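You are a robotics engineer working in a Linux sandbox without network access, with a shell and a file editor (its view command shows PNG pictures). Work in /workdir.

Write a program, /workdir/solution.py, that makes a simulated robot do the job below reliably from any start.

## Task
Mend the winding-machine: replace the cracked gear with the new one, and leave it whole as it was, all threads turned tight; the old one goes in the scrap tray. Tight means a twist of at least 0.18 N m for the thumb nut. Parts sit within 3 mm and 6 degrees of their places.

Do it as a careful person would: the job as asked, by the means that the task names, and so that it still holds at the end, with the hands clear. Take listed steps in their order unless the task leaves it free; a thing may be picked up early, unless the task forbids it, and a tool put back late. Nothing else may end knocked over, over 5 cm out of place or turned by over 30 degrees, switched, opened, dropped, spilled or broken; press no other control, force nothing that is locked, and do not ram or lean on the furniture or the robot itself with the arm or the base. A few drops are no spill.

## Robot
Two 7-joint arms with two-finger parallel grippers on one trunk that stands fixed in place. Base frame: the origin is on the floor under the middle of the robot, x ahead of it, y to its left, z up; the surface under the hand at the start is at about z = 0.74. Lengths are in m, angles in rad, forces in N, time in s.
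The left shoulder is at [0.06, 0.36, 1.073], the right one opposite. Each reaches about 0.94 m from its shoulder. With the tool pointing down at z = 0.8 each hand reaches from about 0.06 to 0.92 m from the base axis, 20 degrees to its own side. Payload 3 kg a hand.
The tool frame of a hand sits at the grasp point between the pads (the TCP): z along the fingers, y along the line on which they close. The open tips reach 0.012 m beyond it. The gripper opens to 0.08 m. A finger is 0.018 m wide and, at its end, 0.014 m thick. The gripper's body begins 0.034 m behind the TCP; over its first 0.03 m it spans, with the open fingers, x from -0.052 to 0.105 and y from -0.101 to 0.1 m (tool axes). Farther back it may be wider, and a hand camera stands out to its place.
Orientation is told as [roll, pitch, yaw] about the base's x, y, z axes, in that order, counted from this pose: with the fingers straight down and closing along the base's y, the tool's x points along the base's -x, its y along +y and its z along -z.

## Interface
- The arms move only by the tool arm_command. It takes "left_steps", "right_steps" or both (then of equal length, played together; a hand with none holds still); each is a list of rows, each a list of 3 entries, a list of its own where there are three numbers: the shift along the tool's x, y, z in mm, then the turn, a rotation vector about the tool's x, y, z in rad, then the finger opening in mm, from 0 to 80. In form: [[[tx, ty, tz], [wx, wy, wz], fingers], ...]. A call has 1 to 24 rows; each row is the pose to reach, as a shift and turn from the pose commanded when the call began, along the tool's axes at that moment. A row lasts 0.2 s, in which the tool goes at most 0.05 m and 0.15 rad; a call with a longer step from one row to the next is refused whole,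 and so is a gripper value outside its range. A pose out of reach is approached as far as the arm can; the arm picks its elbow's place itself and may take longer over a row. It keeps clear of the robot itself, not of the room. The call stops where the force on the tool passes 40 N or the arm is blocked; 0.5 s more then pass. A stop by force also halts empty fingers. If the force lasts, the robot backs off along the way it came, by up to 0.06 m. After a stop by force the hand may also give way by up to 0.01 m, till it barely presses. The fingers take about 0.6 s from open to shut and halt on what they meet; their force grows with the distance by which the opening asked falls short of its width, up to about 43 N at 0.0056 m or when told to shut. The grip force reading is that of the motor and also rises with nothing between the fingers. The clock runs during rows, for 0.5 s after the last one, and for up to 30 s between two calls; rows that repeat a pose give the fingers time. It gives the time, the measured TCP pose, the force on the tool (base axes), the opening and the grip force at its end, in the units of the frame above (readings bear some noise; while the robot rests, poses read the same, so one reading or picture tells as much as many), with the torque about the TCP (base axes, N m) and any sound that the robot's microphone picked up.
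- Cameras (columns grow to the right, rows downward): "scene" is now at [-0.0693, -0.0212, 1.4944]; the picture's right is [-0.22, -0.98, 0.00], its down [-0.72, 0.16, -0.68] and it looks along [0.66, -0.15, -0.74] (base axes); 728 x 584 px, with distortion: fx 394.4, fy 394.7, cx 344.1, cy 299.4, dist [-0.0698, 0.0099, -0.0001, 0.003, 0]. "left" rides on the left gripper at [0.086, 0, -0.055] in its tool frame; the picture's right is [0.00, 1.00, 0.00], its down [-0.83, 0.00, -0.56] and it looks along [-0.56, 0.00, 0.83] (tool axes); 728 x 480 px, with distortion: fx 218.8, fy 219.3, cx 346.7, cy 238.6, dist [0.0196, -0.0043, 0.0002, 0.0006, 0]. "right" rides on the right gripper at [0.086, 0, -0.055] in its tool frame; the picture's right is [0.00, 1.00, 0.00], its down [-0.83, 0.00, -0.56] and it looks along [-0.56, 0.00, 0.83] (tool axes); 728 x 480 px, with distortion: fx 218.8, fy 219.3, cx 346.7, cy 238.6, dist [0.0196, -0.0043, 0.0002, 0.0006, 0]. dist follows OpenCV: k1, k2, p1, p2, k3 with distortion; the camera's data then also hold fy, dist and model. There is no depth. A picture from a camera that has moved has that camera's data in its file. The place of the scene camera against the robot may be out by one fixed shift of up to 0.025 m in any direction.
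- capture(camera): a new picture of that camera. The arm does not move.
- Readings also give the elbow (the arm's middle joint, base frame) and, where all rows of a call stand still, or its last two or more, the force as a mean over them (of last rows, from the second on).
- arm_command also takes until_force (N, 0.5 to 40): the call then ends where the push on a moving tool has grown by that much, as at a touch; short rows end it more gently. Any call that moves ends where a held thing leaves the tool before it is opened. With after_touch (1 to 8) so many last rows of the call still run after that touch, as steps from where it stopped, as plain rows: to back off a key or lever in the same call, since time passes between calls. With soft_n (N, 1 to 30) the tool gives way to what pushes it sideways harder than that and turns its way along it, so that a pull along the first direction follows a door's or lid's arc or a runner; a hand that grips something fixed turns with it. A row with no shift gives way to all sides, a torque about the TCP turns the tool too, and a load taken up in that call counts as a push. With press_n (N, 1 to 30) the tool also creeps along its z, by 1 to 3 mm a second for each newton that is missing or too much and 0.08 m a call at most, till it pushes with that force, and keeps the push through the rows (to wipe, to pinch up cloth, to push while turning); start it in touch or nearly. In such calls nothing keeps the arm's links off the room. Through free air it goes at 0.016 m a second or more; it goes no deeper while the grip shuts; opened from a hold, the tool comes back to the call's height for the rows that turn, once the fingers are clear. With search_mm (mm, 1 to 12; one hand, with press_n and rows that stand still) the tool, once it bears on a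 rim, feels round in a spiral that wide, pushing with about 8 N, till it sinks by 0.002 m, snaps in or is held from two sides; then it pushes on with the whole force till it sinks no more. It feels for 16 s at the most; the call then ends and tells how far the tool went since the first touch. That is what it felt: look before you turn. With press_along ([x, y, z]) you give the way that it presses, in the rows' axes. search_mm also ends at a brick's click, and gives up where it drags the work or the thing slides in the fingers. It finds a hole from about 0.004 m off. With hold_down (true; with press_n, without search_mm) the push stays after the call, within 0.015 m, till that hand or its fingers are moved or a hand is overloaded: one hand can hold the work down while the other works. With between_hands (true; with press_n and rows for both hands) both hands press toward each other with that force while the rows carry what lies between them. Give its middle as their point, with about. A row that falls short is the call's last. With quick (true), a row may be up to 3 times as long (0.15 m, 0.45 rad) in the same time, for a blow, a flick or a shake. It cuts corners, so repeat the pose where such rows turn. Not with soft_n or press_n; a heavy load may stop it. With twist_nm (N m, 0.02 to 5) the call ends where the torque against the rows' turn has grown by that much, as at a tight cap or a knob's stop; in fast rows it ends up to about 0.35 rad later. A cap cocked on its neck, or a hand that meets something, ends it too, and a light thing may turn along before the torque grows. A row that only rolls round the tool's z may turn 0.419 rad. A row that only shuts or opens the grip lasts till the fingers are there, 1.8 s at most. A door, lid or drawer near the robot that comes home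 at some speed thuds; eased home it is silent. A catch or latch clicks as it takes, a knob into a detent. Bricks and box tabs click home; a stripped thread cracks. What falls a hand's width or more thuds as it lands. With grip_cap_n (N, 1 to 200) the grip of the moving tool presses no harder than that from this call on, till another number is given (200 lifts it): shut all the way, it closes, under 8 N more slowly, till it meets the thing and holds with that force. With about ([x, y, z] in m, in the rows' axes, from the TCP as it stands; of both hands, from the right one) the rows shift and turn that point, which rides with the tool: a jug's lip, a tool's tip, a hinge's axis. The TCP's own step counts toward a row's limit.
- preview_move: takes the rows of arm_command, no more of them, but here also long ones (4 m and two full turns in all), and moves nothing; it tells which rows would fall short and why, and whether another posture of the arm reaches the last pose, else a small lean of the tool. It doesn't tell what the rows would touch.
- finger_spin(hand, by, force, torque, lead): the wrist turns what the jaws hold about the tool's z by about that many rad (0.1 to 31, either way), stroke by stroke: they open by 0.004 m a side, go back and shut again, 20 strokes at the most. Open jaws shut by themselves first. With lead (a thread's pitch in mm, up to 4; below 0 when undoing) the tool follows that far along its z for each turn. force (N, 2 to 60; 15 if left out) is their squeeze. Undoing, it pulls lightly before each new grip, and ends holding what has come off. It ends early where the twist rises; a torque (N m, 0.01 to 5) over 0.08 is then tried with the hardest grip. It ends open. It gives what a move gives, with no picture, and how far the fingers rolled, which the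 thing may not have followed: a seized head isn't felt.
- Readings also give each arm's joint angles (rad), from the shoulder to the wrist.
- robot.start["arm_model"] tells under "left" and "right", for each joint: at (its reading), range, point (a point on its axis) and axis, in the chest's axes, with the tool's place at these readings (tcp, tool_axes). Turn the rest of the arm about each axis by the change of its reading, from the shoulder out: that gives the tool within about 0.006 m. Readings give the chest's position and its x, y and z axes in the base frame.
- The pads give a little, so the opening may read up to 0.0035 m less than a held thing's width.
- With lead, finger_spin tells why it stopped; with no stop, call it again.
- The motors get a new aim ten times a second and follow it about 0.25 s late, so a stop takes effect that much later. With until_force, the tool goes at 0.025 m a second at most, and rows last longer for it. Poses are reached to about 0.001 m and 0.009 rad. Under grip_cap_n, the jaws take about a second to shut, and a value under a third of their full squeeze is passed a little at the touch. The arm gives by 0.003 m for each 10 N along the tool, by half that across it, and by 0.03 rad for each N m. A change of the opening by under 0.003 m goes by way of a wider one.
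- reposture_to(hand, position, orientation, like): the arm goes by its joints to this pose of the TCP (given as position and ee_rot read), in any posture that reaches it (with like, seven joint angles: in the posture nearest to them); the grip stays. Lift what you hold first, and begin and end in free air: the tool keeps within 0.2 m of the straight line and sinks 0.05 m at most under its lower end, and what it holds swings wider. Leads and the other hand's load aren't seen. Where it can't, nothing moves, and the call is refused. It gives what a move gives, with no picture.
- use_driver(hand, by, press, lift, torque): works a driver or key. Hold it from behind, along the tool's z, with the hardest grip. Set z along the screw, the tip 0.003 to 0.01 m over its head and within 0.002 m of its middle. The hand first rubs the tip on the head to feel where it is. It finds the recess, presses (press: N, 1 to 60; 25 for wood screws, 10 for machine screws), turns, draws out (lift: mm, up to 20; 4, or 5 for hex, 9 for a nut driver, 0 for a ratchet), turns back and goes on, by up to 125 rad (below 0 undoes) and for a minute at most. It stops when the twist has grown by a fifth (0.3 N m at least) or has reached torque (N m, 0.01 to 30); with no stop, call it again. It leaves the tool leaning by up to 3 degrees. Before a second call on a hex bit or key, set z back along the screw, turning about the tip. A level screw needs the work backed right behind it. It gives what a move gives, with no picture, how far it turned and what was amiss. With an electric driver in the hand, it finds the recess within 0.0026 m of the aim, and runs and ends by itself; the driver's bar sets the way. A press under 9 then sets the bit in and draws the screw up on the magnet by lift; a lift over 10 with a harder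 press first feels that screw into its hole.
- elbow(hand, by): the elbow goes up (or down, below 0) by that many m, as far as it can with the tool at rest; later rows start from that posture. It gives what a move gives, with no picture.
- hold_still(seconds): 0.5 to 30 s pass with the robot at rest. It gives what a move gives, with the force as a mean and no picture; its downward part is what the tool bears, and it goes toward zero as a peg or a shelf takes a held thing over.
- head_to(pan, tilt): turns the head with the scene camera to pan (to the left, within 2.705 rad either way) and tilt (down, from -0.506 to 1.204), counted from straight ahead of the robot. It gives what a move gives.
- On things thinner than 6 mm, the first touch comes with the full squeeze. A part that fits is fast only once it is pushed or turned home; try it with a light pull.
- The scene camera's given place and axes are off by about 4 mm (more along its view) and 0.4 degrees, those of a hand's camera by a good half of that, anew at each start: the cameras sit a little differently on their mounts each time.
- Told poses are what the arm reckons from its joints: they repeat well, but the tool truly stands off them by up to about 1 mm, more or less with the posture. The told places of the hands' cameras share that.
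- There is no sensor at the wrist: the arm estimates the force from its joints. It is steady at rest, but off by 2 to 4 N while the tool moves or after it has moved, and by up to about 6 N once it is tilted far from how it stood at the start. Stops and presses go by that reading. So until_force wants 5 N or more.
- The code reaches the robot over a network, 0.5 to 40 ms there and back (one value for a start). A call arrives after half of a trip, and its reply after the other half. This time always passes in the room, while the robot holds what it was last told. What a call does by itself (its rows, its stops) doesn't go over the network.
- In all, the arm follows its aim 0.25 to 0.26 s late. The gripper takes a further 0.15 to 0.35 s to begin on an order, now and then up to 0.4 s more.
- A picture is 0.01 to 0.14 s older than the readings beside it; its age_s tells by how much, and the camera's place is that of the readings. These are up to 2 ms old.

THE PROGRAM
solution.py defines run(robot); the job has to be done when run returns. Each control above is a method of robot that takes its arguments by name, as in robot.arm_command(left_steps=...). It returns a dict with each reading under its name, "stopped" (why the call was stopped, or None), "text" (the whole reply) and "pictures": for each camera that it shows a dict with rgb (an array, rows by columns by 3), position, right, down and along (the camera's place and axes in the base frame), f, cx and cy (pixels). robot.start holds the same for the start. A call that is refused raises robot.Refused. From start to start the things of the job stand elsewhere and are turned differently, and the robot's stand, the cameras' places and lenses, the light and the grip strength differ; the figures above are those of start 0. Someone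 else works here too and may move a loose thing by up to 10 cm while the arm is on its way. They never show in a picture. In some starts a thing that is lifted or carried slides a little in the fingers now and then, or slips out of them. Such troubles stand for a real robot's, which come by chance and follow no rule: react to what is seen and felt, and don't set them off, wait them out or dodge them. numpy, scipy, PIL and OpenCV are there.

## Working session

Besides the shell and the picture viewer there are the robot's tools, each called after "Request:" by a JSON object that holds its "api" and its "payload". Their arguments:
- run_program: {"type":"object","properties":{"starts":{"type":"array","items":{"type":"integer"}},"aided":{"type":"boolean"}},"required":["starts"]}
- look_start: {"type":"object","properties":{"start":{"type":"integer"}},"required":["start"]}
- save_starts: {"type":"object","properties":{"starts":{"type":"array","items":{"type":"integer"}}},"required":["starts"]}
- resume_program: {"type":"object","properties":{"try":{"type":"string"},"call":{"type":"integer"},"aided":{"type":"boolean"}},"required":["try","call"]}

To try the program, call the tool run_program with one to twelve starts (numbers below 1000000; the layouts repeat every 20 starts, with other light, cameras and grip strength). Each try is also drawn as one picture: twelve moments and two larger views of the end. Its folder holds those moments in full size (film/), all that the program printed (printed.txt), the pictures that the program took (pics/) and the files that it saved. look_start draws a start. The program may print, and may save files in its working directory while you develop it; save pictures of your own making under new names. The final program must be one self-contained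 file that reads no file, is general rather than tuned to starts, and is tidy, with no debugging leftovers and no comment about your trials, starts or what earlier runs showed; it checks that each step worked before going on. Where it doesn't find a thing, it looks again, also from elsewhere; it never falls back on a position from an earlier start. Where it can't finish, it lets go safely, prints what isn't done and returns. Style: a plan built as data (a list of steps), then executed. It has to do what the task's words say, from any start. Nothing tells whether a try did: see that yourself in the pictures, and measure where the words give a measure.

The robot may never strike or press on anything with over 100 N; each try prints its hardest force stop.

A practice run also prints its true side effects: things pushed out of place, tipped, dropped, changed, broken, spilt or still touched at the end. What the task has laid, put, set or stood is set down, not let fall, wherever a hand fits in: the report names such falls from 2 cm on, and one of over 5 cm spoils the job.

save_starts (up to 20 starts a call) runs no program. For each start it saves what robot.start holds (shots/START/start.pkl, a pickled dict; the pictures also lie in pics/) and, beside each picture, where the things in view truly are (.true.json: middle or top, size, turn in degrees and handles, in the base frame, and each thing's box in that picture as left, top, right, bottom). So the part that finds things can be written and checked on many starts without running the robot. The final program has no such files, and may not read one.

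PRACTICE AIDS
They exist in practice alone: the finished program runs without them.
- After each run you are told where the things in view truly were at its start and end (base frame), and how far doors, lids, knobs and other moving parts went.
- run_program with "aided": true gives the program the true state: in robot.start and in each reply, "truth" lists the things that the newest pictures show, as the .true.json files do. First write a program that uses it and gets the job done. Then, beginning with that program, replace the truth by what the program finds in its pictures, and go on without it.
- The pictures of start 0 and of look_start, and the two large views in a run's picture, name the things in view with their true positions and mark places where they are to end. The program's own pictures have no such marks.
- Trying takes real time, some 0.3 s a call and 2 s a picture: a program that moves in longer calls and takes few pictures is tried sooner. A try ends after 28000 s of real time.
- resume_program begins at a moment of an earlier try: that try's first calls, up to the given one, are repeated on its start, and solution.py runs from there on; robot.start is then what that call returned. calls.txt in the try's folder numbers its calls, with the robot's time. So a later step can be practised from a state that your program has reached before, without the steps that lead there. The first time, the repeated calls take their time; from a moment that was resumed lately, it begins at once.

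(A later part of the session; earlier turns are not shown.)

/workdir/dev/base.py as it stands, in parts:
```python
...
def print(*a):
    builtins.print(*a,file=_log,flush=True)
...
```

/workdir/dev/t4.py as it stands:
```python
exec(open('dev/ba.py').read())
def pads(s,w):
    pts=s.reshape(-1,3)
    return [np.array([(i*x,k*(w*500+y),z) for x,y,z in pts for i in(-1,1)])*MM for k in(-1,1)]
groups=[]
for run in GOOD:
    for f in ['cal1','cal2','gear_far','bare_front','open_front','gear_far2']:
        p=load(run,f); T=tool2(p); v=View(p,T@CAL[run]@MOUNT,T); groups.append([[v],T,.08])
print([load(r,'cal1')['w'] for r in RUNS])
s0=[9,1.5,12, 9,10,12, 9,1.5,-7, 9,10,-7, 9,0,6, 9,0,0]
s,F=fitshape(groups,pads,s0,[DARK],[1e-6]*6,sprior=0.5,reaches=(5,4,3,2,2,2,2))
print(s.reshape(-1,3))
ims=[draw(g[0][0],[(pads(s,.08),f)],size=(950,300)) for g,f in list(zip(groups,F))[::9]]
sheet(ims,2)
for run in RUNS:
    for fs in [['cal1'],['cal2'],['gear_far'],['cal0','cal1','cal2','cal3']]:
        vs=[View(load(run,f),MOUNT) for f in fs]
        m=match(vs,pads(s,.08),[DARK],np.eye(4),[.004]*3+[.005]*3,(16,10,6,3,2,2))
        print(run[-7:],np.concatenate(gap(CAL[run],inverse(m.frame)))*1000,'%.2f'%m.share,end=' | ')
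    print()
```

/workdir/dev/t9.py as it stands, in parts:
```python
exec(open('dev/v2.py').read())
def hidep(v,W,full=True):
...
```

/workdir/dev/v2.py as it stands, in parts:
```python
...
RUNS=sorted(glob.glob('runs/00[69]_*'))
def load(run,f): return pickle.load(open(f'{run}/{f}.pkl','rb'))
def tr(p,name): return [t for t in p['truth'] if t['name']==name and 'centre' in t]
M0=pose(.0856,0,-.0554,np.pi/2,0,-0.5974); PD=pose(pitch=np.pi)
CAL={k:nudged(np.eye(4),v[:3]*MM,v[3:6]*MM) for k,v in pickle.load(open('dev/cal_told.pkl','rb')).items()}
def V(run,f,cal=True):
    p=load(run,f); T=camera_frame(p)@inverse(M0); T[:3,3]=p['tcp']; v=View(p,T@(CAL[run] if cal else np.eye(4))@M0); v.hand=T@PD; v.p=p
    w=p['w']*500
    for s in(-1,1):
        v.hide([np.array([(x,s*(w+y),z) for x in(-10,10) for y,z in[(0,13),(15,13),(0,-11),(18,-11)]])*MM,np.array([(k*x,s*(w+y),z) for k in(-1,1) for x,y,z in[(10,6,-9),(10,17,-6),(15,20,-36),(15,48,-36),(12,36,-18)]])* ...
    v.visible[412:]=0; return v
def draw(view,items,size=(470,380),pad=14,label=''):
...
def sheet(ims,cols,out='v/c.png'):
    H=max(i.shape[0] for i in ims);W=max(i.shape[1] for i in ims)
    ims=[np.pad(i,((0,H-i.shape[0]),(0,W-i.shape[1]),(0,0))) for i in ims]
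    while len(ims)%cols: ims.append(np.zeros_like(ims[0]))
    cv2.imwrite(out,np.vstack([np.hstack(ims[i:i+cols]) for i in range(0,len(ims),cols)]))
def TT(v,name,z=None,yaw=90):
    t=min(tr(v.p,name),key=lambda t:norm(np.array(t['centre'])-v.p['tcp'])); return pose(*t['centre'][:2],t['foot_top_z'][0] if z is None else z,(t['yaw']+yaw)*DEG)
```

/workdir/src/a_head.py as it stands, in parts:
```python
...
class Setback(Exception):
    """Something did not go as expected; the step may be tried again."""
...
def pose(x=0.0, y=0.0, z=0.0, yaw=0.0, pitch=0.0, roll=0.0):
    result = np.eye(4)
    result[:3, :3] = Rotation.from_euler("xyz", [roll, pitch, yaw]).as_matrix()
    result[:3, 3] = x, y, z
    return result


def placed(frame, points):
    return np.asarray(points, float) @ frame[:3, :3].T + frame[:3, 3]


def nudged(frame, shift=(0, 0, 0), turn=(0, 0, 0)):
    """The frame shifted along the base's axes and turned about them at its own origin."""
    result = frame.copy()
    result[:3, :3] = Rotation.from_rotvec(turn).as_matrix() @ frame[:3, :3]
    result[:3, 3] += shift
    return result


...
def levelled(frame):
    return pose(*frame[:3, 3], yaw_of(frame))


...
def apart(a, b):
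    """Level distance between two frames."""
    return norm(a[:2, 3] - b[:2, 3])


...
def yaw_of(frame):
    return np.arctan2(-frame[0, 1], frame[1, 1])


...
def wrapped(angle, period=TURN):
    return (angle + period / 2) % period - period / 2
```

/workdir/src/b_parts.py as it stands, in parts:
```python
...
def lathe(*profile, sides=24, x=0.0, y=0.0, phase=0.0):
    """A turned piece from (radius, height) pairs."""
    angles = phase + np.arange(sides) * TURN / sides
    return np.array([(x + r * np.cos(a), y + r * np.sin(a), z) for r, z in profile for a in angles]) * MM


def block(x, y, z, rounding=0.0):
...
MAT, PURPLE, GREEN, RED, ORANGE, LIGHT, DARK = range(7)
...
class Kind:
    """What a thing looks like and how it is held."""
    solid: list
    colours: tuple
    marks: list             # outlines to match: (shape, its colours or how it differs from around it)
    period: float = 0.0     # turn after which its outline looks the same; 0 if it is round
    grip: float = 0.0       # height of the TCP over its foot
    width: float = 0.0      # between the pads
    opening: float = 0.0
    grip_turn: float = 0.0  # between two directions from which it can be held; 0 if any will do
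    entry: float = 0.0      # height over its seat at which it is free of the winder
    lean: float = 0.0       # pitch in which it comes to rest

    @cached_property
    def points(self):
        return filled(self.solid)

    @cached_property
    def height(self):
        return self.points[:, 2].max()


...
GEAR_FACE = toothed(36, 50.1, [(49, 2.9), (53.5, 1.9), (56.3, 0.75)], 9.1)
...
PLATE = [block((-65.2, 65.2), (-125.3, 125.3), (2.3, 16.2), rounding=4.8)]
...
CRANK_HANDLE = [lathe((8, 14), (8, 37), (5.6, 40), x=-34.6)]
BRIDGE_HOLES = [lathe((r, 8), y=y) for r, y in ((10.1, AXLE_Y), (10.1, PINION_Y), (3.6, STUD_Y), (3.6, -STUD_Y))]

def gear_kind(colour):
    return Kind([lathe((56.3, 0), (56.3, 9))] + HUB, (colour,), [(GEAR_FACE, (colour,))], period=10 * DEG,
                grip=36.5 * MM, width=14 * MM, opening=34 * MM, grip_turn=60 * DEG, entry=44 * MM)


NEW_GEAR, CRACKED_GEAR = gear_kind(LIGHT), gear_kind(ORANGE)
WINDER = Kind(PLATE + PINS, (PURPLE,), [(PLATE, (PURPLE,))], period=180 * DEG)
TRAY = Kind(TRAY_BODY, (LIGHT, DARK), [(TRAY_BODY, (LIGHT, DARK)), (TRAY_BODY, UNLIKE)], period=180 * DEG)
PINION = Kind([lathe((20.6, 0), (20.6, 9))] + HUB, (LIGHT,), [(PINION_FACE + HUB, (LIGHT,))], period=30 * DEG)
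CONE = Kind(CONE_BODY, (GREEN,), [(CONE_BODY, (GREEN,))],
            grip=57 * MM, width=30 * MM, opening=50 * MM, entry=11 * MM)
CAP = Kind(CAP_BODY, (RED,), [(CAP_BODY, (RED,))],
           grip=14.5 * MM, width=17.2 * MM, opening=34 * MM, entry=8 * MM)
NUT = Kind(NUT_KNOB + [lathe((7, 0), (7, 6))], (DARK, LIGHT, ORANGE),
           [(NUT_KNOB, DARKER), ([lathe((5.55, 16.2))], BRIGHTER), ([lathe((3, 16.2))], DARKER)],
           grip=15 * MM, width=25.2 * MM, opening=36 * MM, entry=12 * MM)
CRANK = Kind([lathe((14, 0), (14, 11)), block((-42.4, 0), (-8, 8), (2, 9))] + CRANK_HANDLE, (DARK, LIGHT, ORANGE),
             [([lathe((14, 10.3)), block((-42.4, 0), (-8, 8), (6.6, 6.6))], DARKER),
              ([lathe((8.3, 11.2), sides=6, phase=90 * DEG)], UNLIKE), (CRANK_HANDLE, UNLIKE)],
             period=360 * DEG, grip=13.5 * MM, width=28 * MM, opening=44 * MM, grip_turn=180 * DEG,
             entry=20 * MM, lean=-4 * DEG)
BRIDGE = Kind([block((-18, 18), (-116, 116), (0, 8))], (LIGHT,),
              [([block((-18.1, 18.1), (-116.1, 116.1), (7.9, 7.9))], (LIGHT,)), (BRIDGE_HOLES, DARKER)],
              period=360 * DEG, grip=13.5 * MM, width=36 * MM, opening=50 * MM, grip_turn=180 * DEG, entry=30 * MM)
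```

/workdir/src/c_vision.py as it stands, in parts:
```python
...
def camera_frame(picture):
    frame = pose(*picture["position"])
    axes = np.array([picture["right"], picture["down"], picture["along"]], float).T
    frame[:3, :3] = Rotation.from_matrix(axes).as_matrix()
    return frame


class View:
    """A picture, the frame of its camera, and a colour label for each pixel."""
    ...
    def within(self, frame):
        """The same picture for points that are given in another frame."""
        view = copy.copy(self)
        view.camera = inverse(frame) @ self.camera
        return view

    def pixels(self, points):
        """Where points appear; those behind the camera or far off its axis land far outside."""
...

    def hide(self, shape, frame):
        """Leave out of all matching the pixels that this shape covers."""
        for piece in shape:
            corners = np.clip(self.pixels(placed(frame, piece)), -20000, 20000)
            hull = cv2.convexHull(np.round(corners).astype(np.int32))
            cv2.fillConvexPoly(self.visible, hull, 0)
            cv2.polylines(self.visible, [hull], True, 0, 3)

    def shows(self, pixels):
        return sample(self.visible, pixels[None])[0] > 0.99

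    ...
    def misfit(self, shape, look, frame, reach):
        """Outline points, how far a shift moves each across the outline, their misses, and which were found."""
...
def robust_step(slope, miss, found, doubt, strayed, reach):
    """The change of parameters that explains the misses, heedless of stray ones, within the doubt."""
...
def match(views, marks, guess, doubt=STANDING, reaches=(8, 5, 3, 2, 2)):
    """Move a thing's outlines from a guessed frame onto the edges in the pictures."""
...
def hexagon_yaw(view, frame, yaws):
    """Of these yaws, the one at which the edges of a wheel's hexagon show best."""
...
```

View /workdir/v/c.png

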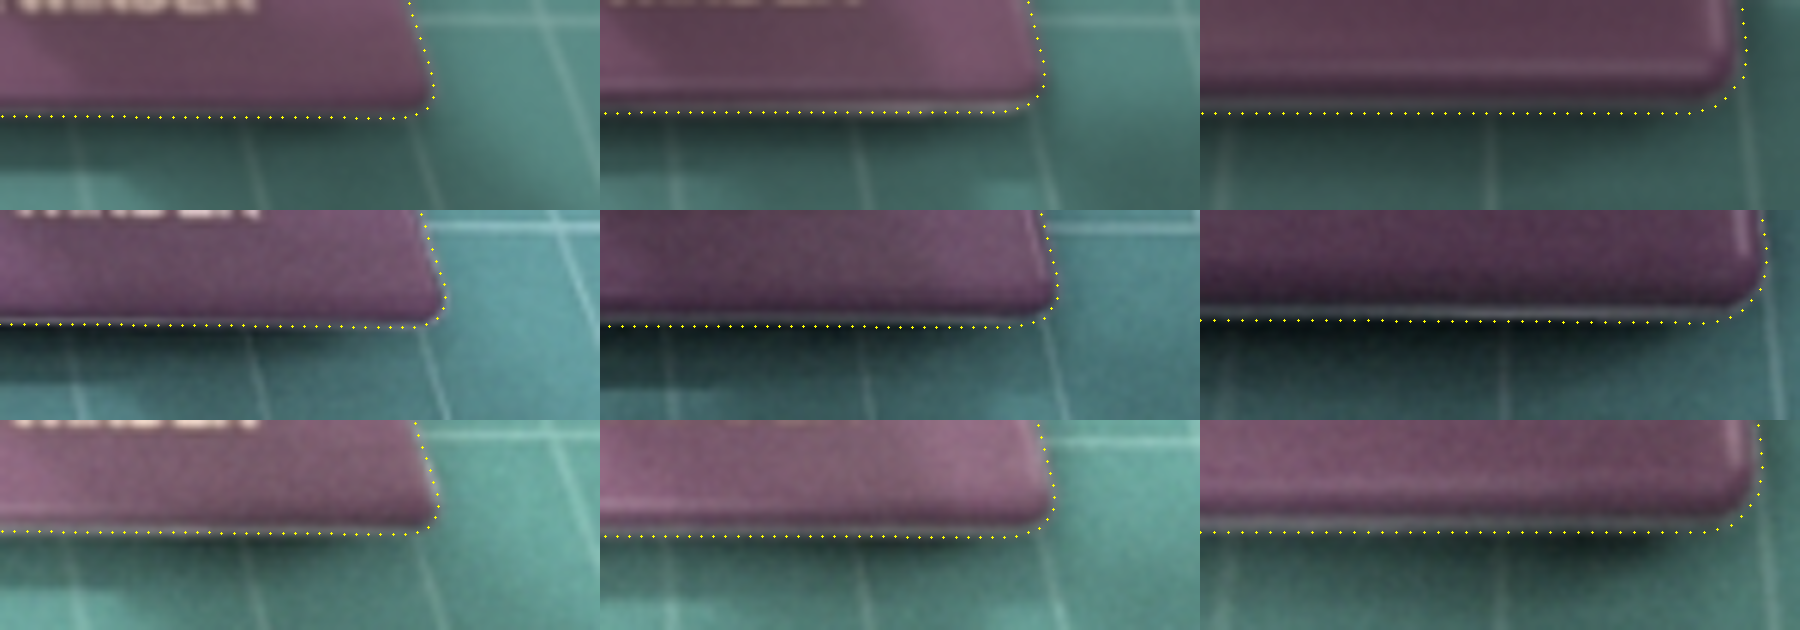

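```bash
cd /workdir; sed -i "s/\['cal1','cal2','gear_far','bare_front','open_front','gear_far2'\]/['cal0','cal1','cal2','cal3','gear_far','open_front']/; /^ims=/,\$d" dev/t4.py; python dev/t4.py | tail -7; grep -h "search\|roll\|stopped" runs/008_start1/log.txt | cut -c1-420 | head -12; python - <<'E'
import json,glob,collections
c=collections.Counter(); keys=collections.Counter()
import re
for f in glob.glob('runs/*/trace.jsonl'):
    for l in open(f):
        o=json.loads(l); keys.update(o.keys())
        for k in o:
            if not k.startswith(('left','right_','chest','head ','time','truth','right joints')): c[k,re.sub(r'-?\d+(\.\d+)?','#',str(o[k]))[:260]]+=1
for k,n in c.most_common(30): print(n,k)
E
cat dev/e7.py | head -40
```

```text
s [ 6.67 -0.28 11.1   6.71 10.52 11.18  9.19  0.14 -5.21  9.54  8.95 -5.25  8.74  0.1   7.01  9.    0.    0.  ] mad 0.504 share 0.66
[[ 6.67 -0.28 11.1 ]
 [ 6.71 10.52 11.18]
 [ 9.19  0.14 -5.21]
 [ 9.54  8.95 -5.25]
 [ 8.74  0.1   7.01]
 [ 9.    0.    0.  ]]
spin 430.5 yaw 24.5 tz -0.05 w 0.0394 [26.0] [([0.534, -0.1], -90.0)] ['fingers rolled: 2.496', 'strokes: 2']
slow 441.7 yaw 9.1 tz -0.29 w 0.0246 [25.0] [([0.534, -0.1], -90.0)] ['stopped in row 19 (right hand): the torque grew by the amount asked; the commanded pose is now the measured one']
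slow 442.7 yaw 8.3 tz -0.01 w 0.0246 [24.0] [([0.534, -0.1], -90.0)] ['stopped in row 3 (right hand): the torque grew by the amount asked; the commanded pose is now the measured one']
slow 443.7 yaw 7.8 tz -0.33 w 0.0246 [23.0] [([0.534, -0.1], -90.0)] ['stopped in row 3 (right hand): the torque grew by the amount asked; the commanded pose is now the measured one']
crank off (0, 0) 0 above home -0.1 t 460.3 [ 0.5344 -0.0706  0.8064] yaw -0.393 f [-0.2 -0.1  1.4] tz -0.18 w 0.0275 ['stops so far: 1, the hardest at 40 N', 'stopped in row 11 (right hand): the force on the tool change']
crank off (0, 0) 4 above home 10.0 t 463.9 [ 0.5339 -0.0691  0.8165] yaw -0.328 f [-0.5  0.3  0.9] tz -0.06 w 0.0275 ['stops so far: 1, the hardest at 40 N', 'stopped in row 7 (right hand): the force on the tool changed']
crank off (0, 0) 8 above home 10.2 t 467.3 [ 0.5337 -0.0694  0.8167] yaw -0.262 f [-0.8  0.4 -1.3] tz -0.03 w 0.0275 ['stops so far: 1, the hardest at 40 N', 'stopped in row 7 (right hand): the force on the tool changed']
crank search (1.5, 1.5) above home -0.6 t 472.7 [ 0.5352 -0.0698  0.8059] yaw -0.389 f [-0.2  0.3  0.7] tz 0.04 w 0.0275 ['the right tool went since the first touch: [-0.0005, -0.001, -0.0102]', 'stops so far: 1, the hardest at 40 N', 'stopped in row 4 (right hand): it sank and bears again, or i']
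axle cap search (1.5, 1.5) above home -1.2 t 487.5 [ 0.5341 -0.07    0.8183] yaw 0.003 f [-0.8  1.9  0.2] tz 0.11 w 0.0168 ['the right tool went since the first touch: [-0.002, -0.0018, -0.008]', 'heard: snap', 'stops so far: 1, the hardest at 40 N', 'stopped in row 4 (right hand): it sank and bears again, or i']
winding cone off (0, 0) 0 above home 1.5 t 505.5 [ 0.5342 -0.1426  0.8515] yaw -0.001 f [-1.2 -0.3  0.9] tz -0.14 w 0.031 ['stops so far: 1, the hardest at 40 N', 'stopped in row 5 (right hand): the force on the tool changed']
winding cone off (1.3, 0) 0 above home 1.7 t 509.8 [ 0.5359 -0.1417  0.8517] yaw -0.001 f [-0.5 -1.2  0.9] tz -0.02 w 0.031 ['stops so far: 1, the hardest at 40 N', 'stopped in row 10 (right hand): the force on the tool change']
winding cone off (0, 0) 5 above home 1.4 t 514.0 [ 0.5342 -0.1422  0.8514] yaw 0.087 f [0.2 0.  0.7] tz -0.14 w 0.031 ['stops so far: 1, the hardest at 40 N', 'stopped in row 10 (right hand): the force on the tool change']
1138 ('stopped', 'None')
50 ('stopped', "stopped in row # (right hand): the force on the tool changed by as much as was asked; the commanded pose now lies on the row's line, as far along as the tool got")
34 ('stopped in row 6 (right hand)', "the force on the tool changed by as much as was asked; the commanded pose now lies on the row's line, as far along as the tool got")
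16 ('stopped in row 5 (right hand)', "the force on the tool changed by as much as was asked; the commanded pose now lies on the row's line, as far along as the tool got")
16 ('the right tool went since the first touch', '[#, #, #]')
16 ('stops so far', '#, the hardest at # N')
13 ('stopped', 'stopped in row # (right hand): it sank and bears again, or is held from two sides; the commanded pose is now the measured one')
13 ('stopped in row 4 (right hand)', 'it sank and bears again, or is held from two sides; the commanded pose is now the measured one')
8 ('heard', 'pop')
5 ('stopped', "stopped in row # (left hand): the force on the tool changed by as much as was asked; the commanded pose now lies on the row's line, as far along as the tool got")
5 ('stopped in row 6 (left hand)', "the force on the tool changed by as much as was asked; the commanded pose now lies on the row's line, as far along as the tool got")
1 ('stopped', 'stopped in row # (right hand): the force on the tool passed its limit at # N (the readings are from after the stop); the commanded pose is now the measured one')
1 ('stopped in row 4 (right hand)', 'the force on the tool passed its limit at # N (the readings are from after the stop); the commanded pose is now the measured one')
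1 ('stopped', 'stopped in row # (right hand): the held thing left the tool; the commanded pose is now the measured one')
1 ('stopped in row 5 (right hand)', 'the held thing left the tool; the commanded pose is now the measured one')
def nut(a,tag):
    o=a.o; print(tag,o['time_s'],'yaw %.1f'%np.degrees(a.e[2]),'tz',a.t[2],'w',a.w,[(t['yaw']) for t in truth(o,'thumb nut') if t['centre'][2]>0.78],[(t['centre'][:2],t['yaw']) for t in truth(o,'winder base')],[l[:150] for l in o['text'].split('\n') if not l.startswith(('left','right','chest','head','time_s','stops'))])
def run(robot):
    a=Arm(robot,'right'); a.g=0
    B=np.array([0.5342,-0.0997,0])
    A=B+[0,0.03,0]; N=B+[0,-0.1,0]
    for i in range(6):
        a.go(R=a.cR@Rot.from_rotvec([0,0,0.02]).as_matrix(),hold=2); nut(a,'step')
        if abs(a.t[2])>0.7: break
    for i in range(7):
        a.go(R=a.cR@Rot.from_rotvec([0,0,-0.04]).as_matrix(),hold=2); nut(a,'back')
    roll(a,-0.7,0); nut(a,'loose')
    o=robot.finger_spin(hand='right',by=2.5,lead=1.0,force=20,torque=0.3); a.take(o); a.sync(); nut(a,'spin'); a.g=35
    grip(a,0)
    for i in range(3):
        a.go(R=a.cR@Rot.from_rotvec([0,0,0.02]).as_matrix(),hold=2); nut(a,'step')
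    roll(a,-0.7,0); nut(a,'loose')
    a.go(R=a.cR@Rot.from_rotvec([0,0,1.2]).as_matrix(),w=0.05,twist_nm=0.3); nut(a,'slow')
    a.go(R=a.cR@Rot.from_rotvec([0,0,0.4]).as_matrix(),w=0.02,twist_nm=0.3); nut(a,'slow')
    a.go(R=a.cR@Rot.from_rotvec([0,0,0.4]).as_matrix(),w=0.02,twist_nm=0.3); nut(a,'slow')
    grip(a,35); a.go(xy(N,0.85)); yaw_to(a,0)
    pick(a,[0.4349,-0.1703],0.7645,-0.52,44,'crank')
    a.go(xy(A,0.85),rot(-0.52+np.radians(7))); a.go(xy(A,0.835)); a.snap('crank_hover'); tl(a.o,'crank','gear')
    probe(a,A,0.824,0.8065,[(0,0)],'crank',yaws=[4,8])
    search(a,A,0.824,0.8065,(1.5,1.5),'crank'); tl(a.o,'gear')
    a.go(xy(A,0.8075),rot(-0.52),w=0.05); tl(a.o,'crank','gear','pinion')
    grip(a,44); a.go(xy(A,0.85)); a.snap('crank_done'); tl(a.o,'crank','gear','pinion')
    pick(a,[0.4252,-0.0245],0.7655,0,34,'cap',up=0.855)
    a.go(xy(A,0.855),rot(0)); a.go(xy(A,0.84)); a.snap('cap_hover')
    search(a,A,0.831,0.8195,(1.5,1.5),'axle cap',press=15)
    a.go(hold=8,press_n=25); brief(a,'press'); tl(a.o,'axle cap')
    a.go(xy(A,0.8205),hold=2); brief(a,'relax'); tl(a.o,'axle cap')
    grip(a,34); a.go(xy(A,0.86)); a.snap('cap_done'); tl(a.o,'axle cap','crank','winder base')
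    a.go(xy(A,0.89))
    pick(a,[0.3955,0.1203],0.808,0,50,'cone',up=0.90)
    P=B+[0,-0.0426,0]
    a.go(xy(P,0.90)); a.go(xy(P,0.875)); a.snap('cone_hover')
    probe(a,P,0.866,0.85,[(0,0),(1.3,0)],'winding cone',yaws=[5,10]); tl(a.o,'pinion')
    search(a,P,0.866,0.85,(1.5,1.5),'winding cone')
    grip(a,50); a.go(xy(P,0.92)); a.snap('cone_done'); tl(a.o,'winding cone','pinion','crank')
```

```bash
cd /workdir; python - <<'E'
s=open('src/b_parts.py').read()
s=s.replace('''    grip_turn: float = 0.0  # between two directions from which it can be held; 0 if any will do
''','''    grip_turn: float = 0.0  # between two directions from which it can be held; 0 if any will do
    seat_turn: float = 0.0  # between two directions in which it fits its seat; 0 if any will do
''').replace('''    lean: float = 0.0 ''','''    push: float = 8.0       # N that seat it
    lean: float = 0.0 ''')
s=s.replace("grip_turn=60 * DEG, entry=44 * MM)","grip_turn=60 * DEG, seat_turn=60 * DEG,\n                entry=44 * MM)")
s=s.replace("opening=50 * MM, entry=11 * MM)","opening=50 * MM, seat_turn=60 * DEG, entry=11 * MM)")
s=s.replace("entry=8 * MM)","entry=8 * MM, push=16.0)")
s=s.replace("             entry=20 * MM, lean","             seat_turn=360 * DEG, entry=20 * MM, lean")
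s=s.replace("lathe((r, 8), y=y) for r, y in","lathe((r, 8), x=x) for r, x in").replace("block((-18, 18), (-116, 116), (0, 8))","block((-116, 116), (-18, 18), (0, 8))").replace("block((-18.1, 18.1), (-116.1, 116.1), (7.9, 7.9))","block((-116.1, 116.1), (-18.1, 18.1), (7.9, 7.9))")
s=s.replace("grip_turn=180 * DEG, entry=30 * MM)","grip_turn=180 * DEG,\n              seat_turn=360 * DEG, entry=30 * MM)")
s=s.replace("    period: float = 0.0 ","    sure: float = 0.6       # share of its outlines that must fit for it to count as seen\n    period: float = 0.0 ")
s=s.replace("[(GEAR_FACE, (colour,))], period","[(GEAR_FACE, (colour,))], sure=0.3, period").replace("[(PLATE, (PURPLE,))], period","[(PLATE, (PURPLE,))], sure=0.7, period").replace("(LIGHT,))], period=30","(LIGHT,))], sure=0.45, period=30").replace("period=360 * DEG, grip=13.5 * MM, width=36","sure=0.68, period=360 * DEG, grip=13.5 * MM, width=36")
open('src/b_parts.py','w').write(s)
s=open('src/c_vision.py').read()
old=s[s.index('    def hide'):s.index('    def shows')]
s=s.replace(old,'''    def without(self, shape, frame):
        """The same picture, leaving out of all matching the pixels that this shape covers."""
        view = copy.copy(self)
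        view.visible = self.visible.copy()
        for piece in shape:
            corners = np.clip(self.pixels(placed(frame, piece)), -20000, 20000)
            hull = cv2.convexHull(np.round(corners).astype(np.int32))
            cv2.fillConvexPoly(view.visible, hull, 0)
            cv2.polylines(view.visible, [hull], True, 0, 3)
        return view

''')
open('src/c_vision.py','w').write(s)
s=open('dev/v2.py').read().replace("        v.hide(","        v=v.without("); open('dev/v2.py','w').write(s)
E
cat > src/d_hand.py <<'E'
# ---------------------------------------------------------------- a hand

REACH = 0.78  # level distance from the shoulder, with the fingers pointing down
TO_TOOL_AXES = np.array([-1, 1, -1])


def finger_pair(opening, corners):
    """One piece on each finger, from corners (half width, outward from the pad's face, height) in mm."""
    return [np.array([(i * x, side * (opening / MM / 2 + y), z) for x, y, z in corners for i in (-1, 1)]) * MM
            for side in (-1, 1)]


def pads(opening):
    return finger_pair(opening, [(6.7, -0.3, -11.1), (6.7, 10.5, -11.15), (8.75, 0.1, -7),
                                 (9.2, 0.1, 5.2), (9.5, 8.95, 5.25)])


def hand_in_picture(opening):
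    return (finger_pair(opening, [(9, 0, -11.5), (9, 14.5, -11.5), (10, 0, 6), (10, 16, 6)])
            + finger_pair(opening, [(10, 6, 5), (10, 17, 4), (15, 20, 36), (15, 48, 36), (12, 36, 18)])
            + [block((-17, 60), (-110, 110), (34, 70))])


def hand_boxes(opening):
    """Boxes that together hold the gripper."""
    steps = [(9, 0, 14, -12), (11, 0, 30, 4), (15, 0, 48, 16)]
    fingers = [finger_pair(opening, [(x, inner, z), (x, outer, z)]) for x, inner, outer, z in steps]
    return sum(fingers, [block((-105, 52), (-101, 101), (34, 34))])


def calibrated(shots, mount, winder=None):
    """The camera's true frame on the hand, and the winder's, from (view, hand frame) with the fingers wide open."""
    error, plate = np.eye(4), np.eye(4) if winder is None else winder
    doubt = (4 * MM,) * 3 + (0.005,) * 3 + (20 * MM,) * 3 + (0.0005, 0.0005, 0.3)
    for reach in (16, 12, 8, 5, 3, 2, 2):
        rows = []
        for view, at in shots:
            view.camera = at @ error @ mount
            sights = [(pads(80 * MM), (DARK,), at, 0)] + ([] if winder is None else [(PLATE, (PURPLE,), plate, 1)])
            for shape, look, frame, is_plate in sights:
                points, slope, miss, found = view.misfit(shape, look, frame, reach)
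                local = slope @ at[:3, :3]
                by_camera = -np.hstack([local, np.cross(placed(inverse(at), points), local)])
                by_plate = is_plate * np.hstack([slope, np.cross(points - plate[:3, 3], slope)])
                rows.append((np.hstack([by_camera, by_plate]), miss, found))
        strayed = np.concatenate(gap(np.eye(4), error) + gap(levelled(plate), plate))
        step = robust_step(*map(np.concatenate, zip(*rows)), doubt, strayed, reach)
        error, plate = nudged(error, step[:3], step[3:6]), nudged(plate, step[6:9], step[9:])
    for view, at in shots:
        view.camera = at @ error @ mount
    return error @ mount, levelled(plate)


class Hand:
    """Moves one arm, takes its pictures and keeps track of what it holds."""

    def __init__(self, robot, side):
        self.robot, self.side = robot, side
        model = robot.start["arm_model"][side]
        self.shoulder = pose(*model["point"][0])
        self.wrist_sense = -np.sign(np.dot(model["axis"][-1], model["tool_axes"][2]))
        self.wrist_range = np.array(model["range"][-1])
        self.opening = 80 * MM
        self.load = None   # the part that it carries
        self.hold = None   # that part's frame in the hand
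        self.note(robot.start)
        self.told_mount = self.mount = inverse(self.at) @ camera_frame(robot.start["pictures"][side])

    def note(self, reply):
        roll, pitch, yaw = reply[f"{self.side}_ee_rot"]
        self.at = pose(*reply[f"{self.side}_position"], yaw, pitch, roll)
        self.width = reply[f"{self.side}_gripper_width"]
        self.yaw_room = np.sort((self.wrist_range - reply[f"{self.side}_joint angles"][-1]) * self.wrist_sense)
        self.heard = str(reply.get("heard", ""))

    def reaches(self, frame):
        return apart(self.shoulder, frame) < REACH

    def send(self, rows, **options):
        """Play rows of (shift, turn) in the hand's axes; returns why the arm stopped, if it did."""
        steps = [[(TO_TOOL_AXES * shift / MM).tolist(), (TO_TOOL_AXES * turn).tolist(), round(self.opening / MM, 1)]
                 for shift, turn in rows]
        reply = self.robot.arm_command(**{f"{self.side}_steps": steps}, **options)
        self.note(reply)
        if self.load:
            self.load.frame = self.at @ self.hold
            if self.width < 4 * MM or "left the tool" in (reply["stopped"] or ""):
                lost, self.load = self.load, None
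                raise Setback(f"the {lost.name} slipped out of the fingers")
        return reply["stopped"]

    def path(self, target, pace=40 * MM, turn_pace=0.13):
        """Frames, a row apart, from here to the target, turning the way that the wrist allows."""
        middle = self.yaw_room.mean()
        yaw = middle + wrapped(yaw_of(target) - yaw_of(self.at) - middle)
        shift, lean = gap(self.at, nudged(target, turn=(0, 0, -yaw)))
        count = int(max(norm(shift) / pace, (abs(yaw) + norm(lean)) / turn_pace)) + 1
        return [nudged(nudged(self.at, shift * share, lean * share), turn=(0, 0, yaw * share))
                for share in np.arange(1, count + 1) / count]

    def follow(self, frames, **options):
        for first in range(0, len(frames), 22):
            stopped = self.send([gap(np.eye(4), inverse(self.at) @ frame) for frame in frames[first:first + 22]],
                                **options)
            if stopped:
                return stopped
        return None

    def go(self, target, pace=40 * MM):
        """Move through free air."""
        stopped = self.follow(self.path(target, pace))
        if stopped:
            raise Setback(stopped)

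    def align(self, target):
        """Move through free air, and take out what is left of the error."""
        for _ in range(3):
            shift, turn = gap(self.at, target)
            if norm(shift[:2]) < 0.3 * MM and abs(shift[2]) < 1 * MM and norm(turn) < 0.005:
                break
            self.go(target)
        if norm(gap(self.at, target)[0]) > 3 * MM:
            raise Setback(f"the {self.side} hand does not reach")

    def feel(self, target, force, pace=3 * MM):
        """Move gently; tells whether something stopped the hand with that force."""
        return bool(self.follow(self.path(target, pace), until_force=force))

    def feel_for_hole(self, force):
        self.follow([self.at] * 4, press_n=force, search_mm=4)

    def set_fingers(self, opening):
        self.opening = opening
        self.send([(np.zeros(3), np.zeros(3))])

    def let_go(self, opening):
        self.load = None
        self.set_fingers(opening)

    def twist(self, yaw, lead=0.0, pace=0.41, **options):
        """Turn about the fingers' axis, rising by the lead for each turn; returns why it stopped, if it did."""
        angles = np.linspace(0, yaw, int(abs(yaw) / pace) + 2)[1:]
        return self.send([(np.array([0, 0, lead * a / TURN]), np.array([0, 0, a])) for a in angles], **options)

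    def shot(self):
        """A picture as it comes, and the hand's frame for it."""
        picture = self.robot.capture(camera=self.side)["pictures"][self.side]
        self.at[:3, :3] = (camera_frame(picture) @ inverse(self.told_mount))[:3, :3]
        return View(picture, self.at @ self.mount), self.at.copy()

    def look(self):
        view, at = self.shot()
        return view.without(hand_in_picture(self.width), at)


E
cat > dev/t10.py <<'E'
exec(open('dev/v2.py').read())
print('calibration')
for run in RUNS:
    shots=[]
    for f in ['cal0','cal1','cal2','cal3']:
        v=V(run,f,False); v.visible[:]=1; shots.append((v,v.hand))
    G=TT(shots[0][0],'winder base')
    out=[]
    for sub in ([0,1,2,3],[0,2,3]):
        m,W=calibrated([shots[i] for i in sub],PD@M0,nudged(G,(.004,-.004,.004),(0,0,.03)))
        out.append(np.r_[np.concatenate(gap(CAL[run],PD@m@inverse(M0))),gap(G,W)[0]]*1000)
    print(run[-7:],*out)
print('hex')
for f,name,z in [('nut0_over','pinion',.769),('bridge_over','pinion',.769),('bridge_front','pinion',.769),('hubs_top','pinion',.769),('gear_top','gear',.751),('gear_pre','gear',.751),('hubs_top','gear',.769),('bridge_done','gear',.769),('gear_done','gear',.769),('open_front','cracked gear',.769)]:
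    E=[]
    for run in RUNS:
        if not os.path.exists(f'{run}/{f}.pkl'): continue
        v=V(run,f)
        if not tr(v.p,name): continue
        G=TT(v,name,None)
        if abs(G[2,3]-z)>.002: continue
        G[2,3]=z
        if name=='cracked gear': G=G@pose(-.003)
        y=hexagon_yaw(v,G,np.arange(0,60,.5)*DEG); E.append(wrapped(y-yaw_of(G),60*DEG)/DEG)
    print(f,name,np.array(E))
print('held')
HELD=(1*MM,.3*MM,3*MM,.02,.15,.1)
for f,kind in [('cone_grip',CONE),('cap_up',CAP),('crank_grip',CRANK),('nut0_up',NUT),('nut1_up',NUT),('bridge_up',BRIDGE),('bridge_hover',BRIDGE),('gear_hover',NEW_GEAR)]:
    E=[]
    for run in RUNS:
        if not os.path.exists(f'{run}/{f}.pkl'): continue
        v=V(run,f); G=pose(z=-kind.grip); m=match([v.within(v.hand)],kind.marks,G,HELD,(12,8,5,3,2,2)); E.append(np.r_[np.concatenate(gap(G,m.frame))*1000,m.share])
    E=np.array(E); np.set_printoptions(precision=1); print(f,'x',E[:,0],'z',E[:,2],'pitch',E[:,4].round(),'share',(E[:,6]*100).round())
E
python dev/t10.py
```

```text
calibration
_start1 [-0.18 -0.22 -0.15 -0.7   1.65  2.05  0.07 -0.31 -0.23] [-0.18 -0.21 -0.17 -0.96  1.9   2.12  0.04 -0.28 -0.29]
start13 [ 0.61  0.23 -0.21  1.   -3.08  2.67  1.43  0.2  -0.05] [ 0.61  0.23 -0.22  0.72 -2.55  2.47  1.38 -0.13 -0.1 ]
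_start3 [-0.56 -0.52  0.93 -1.99  3.65  1.36 -0.56  0.38 -1.01] [-0.54 -0.53  0.9  -2.64  3.2   1.1  -0.57  0.5  -0.78]
start10 [ 0.23 -0.13 -0.28 -0.06 -0.58  0.38  0.36 -0.09 -0.05] [ 0.24 -0.11 -0.29 -0.45 -0.28  0.43  0.29 -0.22 -0.02]
start16 [ 0.03 -0.11 -0.73 -0.09 -0.78  1.4   0.63 -0.53  0.62] [ 0.04 -0.13 -0.74 -1.11 -0.8   0.22  0.56 -0.51  0.66]
start19 [-0.4   0.16  0.26  0.69  1.79  0.9  -0.68 -0.22 -0.38] [-0.4   0.17  0.25  0.38  1.34  0.55 -0.69 -0.11 -0.2 ]
_start2 [ 0.07 -0.3   0.26 -1.25  0.11  1.84  0.04 -0.53 -0.22] [ 0.08 -0.28  0.26 -1.55  1.77  1.76 -0.07 -0.98 -0.23]
_start4 [-0.3  -0.1   0.31  0.72  1.54  2.53 -0.56 -0.77 -0.55] [-0.29 -0.08  0.29  0.65  1.1   2.55 -0.53 -0.65 -0.38]
_start5 [-0.2   0.02 -0.04  0.76  1.78  0.46 -0.67 -0.17 -0.37] [-0.19  0.01 -0.06  0.01  1.05 -0.31 -0.69  0.01 -0.15]
_start7 [-0.33 -0.49 -0.38 -1.84  2.54  1.26  0.31  0.93  0.64] [-0.33 -0.44 -0.37 -0.11  4.32  3.08  0.6   0.57  0.85]
_start8 [-0.07  0.06 -0.44  0.58  0.36 -0.19  0.09 -0.02  0.31] [-0.07  0.08 -0.45  0.54  0.28 -0.31  0.11 -0.01  0.45]
hex
nut0_over pinion [ -0.5   1.5 -14.   -5.5   8.   22.   -4.5  -2.5  -6.5   3.   -4. ]
bridge_over pinion [  0.5 -27.   -0.5  -1.5   1.    2.   -0.5   0.5   1.   -0.5   2.5]
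bridge_front pinion [ -0.   -9.   -3.   -5.5  -2.   -0.5  -1.    7.    0.5  -2.5 -11. ]
hubs_top pinion [-1.5  1.  -0.  -0.  -1.5 -0.  -1.  -2. ]
gear_top gear [-1.5  5.  11.5  0.5  0.5 -0.5  0.  -1.5 12.5 -1.5 -4.5]
gear_pre gear [  2.5  15.    2.    3.5   1.   -6.  -23.5  -1. ]
hubs_top gear [ 10.5  -4.   -5.5   0.   -2.5  -3.5 -10.5]
bridge_done gear [  2.5   7.5   1.5   1.   -6.   -4.  -27.5]
gear_done gear [ 1.   1.   1.   8.  15.   1.5  5.5]
open_front cracked gear [ -2.    1.  -10.5   4.   -2.5  -3.5  -0.5   3.5 -29.  -23.   -1. ]
held
cone_grip x [ 0.3  2.2 -0.   1.   0.2  0.   0.5 -0.4 -0.5  0.5  0.3] z [-0.3 -0.3 -0.5  0.5 -0.5 -0.4 -0.9 -0.3 -0.1 -0.1  0.5] pitch [ 18.  -8. -10.  16.  61. -23.  21. -17. -10.  -2.  -0.] share [73. 81. 65. 61. 85. 83. 85. 77. 66. 85. 78.]
cap_up x [ 0.1  0.2 -0.1  0.1  0.2  0.1  0.2  0.2 -0.1  0.1 -0. ] z [-0.3  0.7 -1.3 -0.6  0.7 -0.3  0.6 -0.1  0.6 -0.6 -1.1] pitch [ 18.  33.   8.  29.  28.  -0.  39.  31. -20.  26.   6.] share [ 96. 100.  89.  93. 100. 100. 100. 100. 100.  97. 100.]
crank_grip x [-1.8 -2.2 -0.5 -0.3 -0.4 -1.5 -0.5  0.3 -0.3 -3.9 -1.8] z [ 5.4 -0.1  0.9  2.5 -0.8  5.1 -2.   3.7  3.3 -0.6  4.7] pitch [ -81.   32.  -60.  -76.   -8. -120.   13. -106.  -90.   43.  -93.] share [28. 40. 40. 42. 42. 40. 48. 39. 41. 40. 37.]
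nut0_up x [-0.7 -0.9 -0.8 -0.9 -0.4 -0.9 -0.  -0.5 -0.7 -0.9 -0.7] z [-0.1  0.4 -0.6 -0.7  0.1 -0.2 -0.  -0.3 -0.1 -0.5 -0.7] pitch [-3.  6.  2.  9.  4. -5. 16.  7.  5. -5. -3.] share [100. 100.  99. 100. 100.  97.  99. 100. 100.  95.  97.]
nut1_up x [-0.9 -0.9 -0.7 -0.7 -0.8 -1.1 -0.1 -1.  -1.  -1.6 -1. ] z [ 0.1  0.3 -0.4  0.1 -0.1  0.3  1.1 -0.7  0.1 -0.7 -0.1] pitch [-13.   8.   5.  12.  -3.  -3.  -0.  -3. -23. -16.  -8.] share [ 96.  92. 100. 100. 100.  98.  92.  99.  92.  97. 100.]
bridge_up x [ 0.1  1.8 -0.1  0.8  0.1  0.1 -0.9  0.2  0.7  0.5  0.6] z [-0.1 -0.5 -0.5  0.3  0.   0.1  0.4 -0.1 -0.2  0.7  0. ] pitch [-3. -3. -5.  1.  1. -5.  4.  1. -1. -4.  2.] share [92. 96. 94. 93. 96. 95. 95. 92. 88. 95. 92.]
bridge_hover x [ 2.1  1.5  0.7 -0.7 -0.8  1.6 -1.9  2.3] z [ 0.  -0.4 -6.   0.2  0.2  0.5  0.6  0.7] pitch [ -1.  -6.   3.  -2.  -3.  -1. -61.  -2.] share [79. 83. 85. 85. 82. 77. 12. 83.]
gear_hover x [ 1.3  0.1  0.4 -0.1 -1.4  0.5  0.  -1.3] z [-0.4  0.7 -0.1 -0.3 -1.  -0.3 -0.4  3.4] pitch [-126.  -16. -143. -134. -135. -135. -147.    6.] share [29. 35. 27. 26. 29. 30. 30.  7.]
```

```bash
cd /workdir; cat >> dev/v2.py <<'E'
def refit(groups,marksf,s0,sprior=1.0,reaches=(4,3,2,2,2),eps=0.05):
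    """groups: [views, guess, doubt]; numeric shape slopes by nearest outline point"""
    s=np.array(s0,float); s0=s.copy(); F=[g[1] for g in groups]
    for reach in reaches:
        H=np.diag(np.ones(len(s))/np.square(sprior)); gv=-H@(s-s0); keep=[]; allr=[]; tot=0
        M=marksf(s); Ms=[marksf(s+e*eps) for e in np.eye(len(s))]
        for g,f in zip(groups,F):
            Jp=[];Js=[];r=[]
            for v0 in g[0]:
                for k,(sh,look,*fr) in enumerate(M):
                    v=v0.without(fr[0],f) if fr else v0
                    P,sl,miss,ok=v.misfit(sh,look,f,reach); tot+=len(P); P,sl,miss=P[ok],sl[ok],miss[ok]
                    if not len(P): continue
                    sup=lambda sh: np.array([(sl@placed(f,pc).T).max(1) for pc in sh])
                    base=sup(sh); own=np.argmin(abs(base-(sl*P).sum(1)),0),np.arange(len(P))
                    Js.append(np.array([(sup(m[k][0])-base)[own]/eps for m in Ms]).T); Jp.append(np.hstack([sl,np.cross(P-f[:3,3],sl)])); r.append(miss)
            if not r: keep.append(None); continue
            Jp,Js,r=map(np.concatenate,(Jp,Js,r)); allr.append(r); w=1/(1+(r/(reach/3))**2); d=np.square(g[2])
            A=Jp.T*w@Jp+np.diag(1/d); B=Jp.T*w@Js; b=Jp.T*w@r-np.concatenate(gap(g[1],f))/d
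            Ai=inverse(A); H+=Js.T*w@Js-B.T@Ai@B; gv+=Js.T*w@r-B.T@Ai@b; keep.append((Ai,B,b))
        ds=np.linalg.solve(H,gv); s=s+ds
        for i,k in enumerate(keep):
            if k: d=k[0]@(k[2]-k[1]@ds); F[i]=nudged(F[i],d[:3],d[3:])
    r=np.concatenate(allr); print('s',s,'mad %.3f'%np.median(abs(r)),'share %.2f'%((abs(r)<1.1).sum()/tot))
    return s,F
def show(ims,groups,F,marks,idx):
    for i,j in idx: ims.append(draw(groups[i][0][j],[(m[0],F[i]) for m in marks]))
def offs(groups,F,sl): 
    d=np.array([np.concatenate(gap(g[1],f)) for g,f in zip(groups[sl],F[sl])])*1000; print('   ',d.mean(0),d.std(0))
E
cat > dev/t11.py <<'E'
exec(open('dev/v2.py').read())
GOOD=[r for r in RUNS if not r.endswith(('start7','start2'))]; ims=[]
def H(r,f): v=V(r,f); return v.within(v.hand)
def G(r,fs,name,z,yaw=90,off=np.eye(4),doubt=STANDING):
    vs=[V(r,f) for f in fs]; return [vs,TT(vs[0],name,z,yaw)@off,doubt]
nut=lambda s:[([lathe((s[0],s[1]),(s[2],s[3]),(s[8],16))],DARKER),([lathe((s[4],s[5]))],BRIGHTER),([lathe((s[6],s[7]))],DARKER)]
g=[[[H(r,f)],pose(z=-.015),(.0001,.0003,.0005,.01,.01,.001)] for r in GOOD for f in['nut0_up','nut1_up']]+[G(r,['nut0_park','nut1_park','bridge_park'],'thumb nut',.751) for r in GOOD]+[G(r,['nut0_over','cap_park','cone_over'],'thumb nut',.791) for r in GOOD]
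s,F=refit(g,nut,[12.9,6,12.9,15,5.55,16.2,3,16.2,12]); offs(g,F,slice(0,18)); offs(g,F,slice(18,None)); show(ims,g,F,nut(s),[(0,0),(7,0),(20,0),(30,0)])
cap=lambda s:[([lathe((s[0],s[5]),(s[1],s[2]),(s[3],s[4]))],(RED,))]
g=[[[H(r,'cap_up')],pose(z=-.0145),(.0005,.0003,.0005,.01,.01,.001)] for r in GOOD]+[G(r,['cap_park','nut1_park','bridge_park'],'axle cap',.751) for r in GOOD]+[G(r,['cap_over','cal1','cal3','cone_over'],'axle cap',.805,doubt=(.003,.003,.001,.01,.01,.001)) for r in GOOD]
s,F=refit(g,cap,[8.8,8.8,12,8,13,0]); offs(g,F,slice(0,9)); offs(g,F,slice(9,18));offs(g,F,slice(18,None)); show(ims,g,F,cap(s),[(0,0),(20,0)])
cone=lambda s:[([lathe((s[0],0),(s[0],s[1])),lathe((s[2],10),(s[3],76),(s[4],79.5),(s[5],s[6]))],(GREEN,))]
g=[G(r,['cone_grip','cone_over','cal0','cal1','cal2','cal3'],'winding cone',.793,doubt=(.003,.003,.001,.01,.01,.001)) for r in GOOD]+[G(r,['cone_park','cap_park'],'winding cone',.751) for r in GOOD]
s,F=refit(g,cone,[22,13.4,18,13.5,12.9,11,81.6]); offs(g,F,slice(0,9)); show(ims,g,F,cone(s),[(0,0),(4,0)])
def crank(s):
    h=[lathe((s[0]*s[11],s[1]-3),(s[0],s[1]),(s[0],s[2]),(s[0]*.9,s[12]),(s[0]*.6,s[3]),x=s[4])]
    return [(h,UNLIKE),([lathe((s[5],s[6])),block((s[7],0),(-s[8],s[8]),(s[13],s[9]),1.5)],DARKER,h),([lathe((8.3,s[10]),sides=6,phase=90*DEG)],UNLIKE,h)]
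off=pose(.0164,0,.001,pitch=-4*DEG)
g=[[[H(r,'crank_grip')],pose(z=-.013,pitch=-3*DEG),(.0007,.0003,.0007,.01,.03,.05)] for r in GOOD]+[G(r,['crank_park','nut0_park','nut1_park','nut0_over','bridge_park'],'crank',.751,180,off) for r in GOOD]+[G(r,['crank_over','cap_park'],'crank',.792,180,off,(.003,.003,.001,.03,.03,.1)) for r in GOOD]
s,F=refit(g,crank,[8,14,35,40,-34.6,14,10.3,-42.4,8,9,11.2,.85,38.3,2],sprior=[1]*11+[.1,1,2],reaches=(6,4,3,2,2,2)); offs(g,F,slice(0,9)); offs(g,F,slice(9,18));offs(g,F,slice(18,None)); show(ims,g,F,crank(s),[(0,0),(4,0),(10,4),(20,0)])
def gear(s):
    t=np.array([(r,k*w,z) for r,w in[(49,s[1]),(53.5,s[2]),(s[3],s[4])] for k in(-1,1) for z in(s[5],s[6])])*MM
    return [([lathe((s[0],s[5]),(s[0],s[6]),sides=72)]+[placed(pose(yaw=k*10*DEG),t) for k in range(36)],(LIGHT,DARK))]
R9=[r for r in GOOD if '009' in r and not r.endswith('t8')]
g=[[[H(r,'gear_hover')],pose(z=-.0365),(.001,.0003,.0007,.01,.03,.05)] for r in R9]+[G(r,['gear_top','gear_pre'],'gear',.751) for r in R9]
s,F=refit(g,gear,[50.1,2.9,1.85,56.25,.6,0,9.1]); offs(g,F,slice(0,5)); offs(g,F,slice(5,None)); show(ims,g,F,gear(s),[(0,0),(3,0),(6,1)])
sheet(ims,4)
E
python dev/t11.py
```

```text
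s [12.88  5.38 13.26 14.55  5.56 16.23  3.1  16.06 11.86] mad 0.245 share 0.85
    [-0.01  0.06 -0.52 -1.36 -1.85  0.  ] [0.01 0.16 0.34 2.31 4.11 0.  ]
    [ 0.16  0.14  0.07 -0.01 -0.02  6.79] [ 0.72  0.35  0.11  0.02  0.03 20.2 ]
s [ 8.91  8.85 11.57  8.52 12.31  0.1 ] mad 0.213 share 0.92
    [ 0.06  0.03 -0.07 -0.14  0.98  0.  ] [0.35 0.08 0.5  0.43 1.74 0.  ]
    [ 0.22  0.14  0.01  0.01 -0.    3.62] [ 0.76  0.4   0.02  0.01  0.   10.38]
    [ 0.09 -0.06 -0.24 -1.47 -0.79 -0.  ] [0.54 0.38 0.16 0.65 0.51 0.  ]
s [21.91 13.59 17.82 13.59 13.04 11.66 81.16] mad 0.314 share 0.90
    [ 0.16  0.29  0.08  0.1  -2.28 -0.02] [0.58 0.61 0.14 2.36 1.71 0.01]
s [  8.02  15.39  36.63  40.26 -34.63  14.23   9.81 -42.25   7.31  11.95  11.1    0.85  38.6    2.92] mad 0.325 share 0.82
    [-0.18  0.03  0.46 -4.    1.6  -0.19] [0.68 0.03 0.2  3.63 7.78 7.52]
    [ 0.29 -0.09 -0.09  0.01 -0.26 -3.87] [0.53 0.27 0.15 0.32 0.3  4.93]
    [ 0.11  0.14  0.36 10.56  3.37  4.46] [0.49 0.45 0.22 1.39 1.55 2.42]
s [50.17  2.61  2.   56.37  0.57  1.1   9.09] mad 0.184 share 0.74
    [ 0.06  0.02 -0.02  0.85 -0.05 -3.93] [ 1.19  0.11  0.38  1.78  4.78 12.95]
    [-0.33 -0.01  0.01 -0.14  0.12  2.15] [0.53 0.32 0.13 0.17 0.23 4.26]
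```

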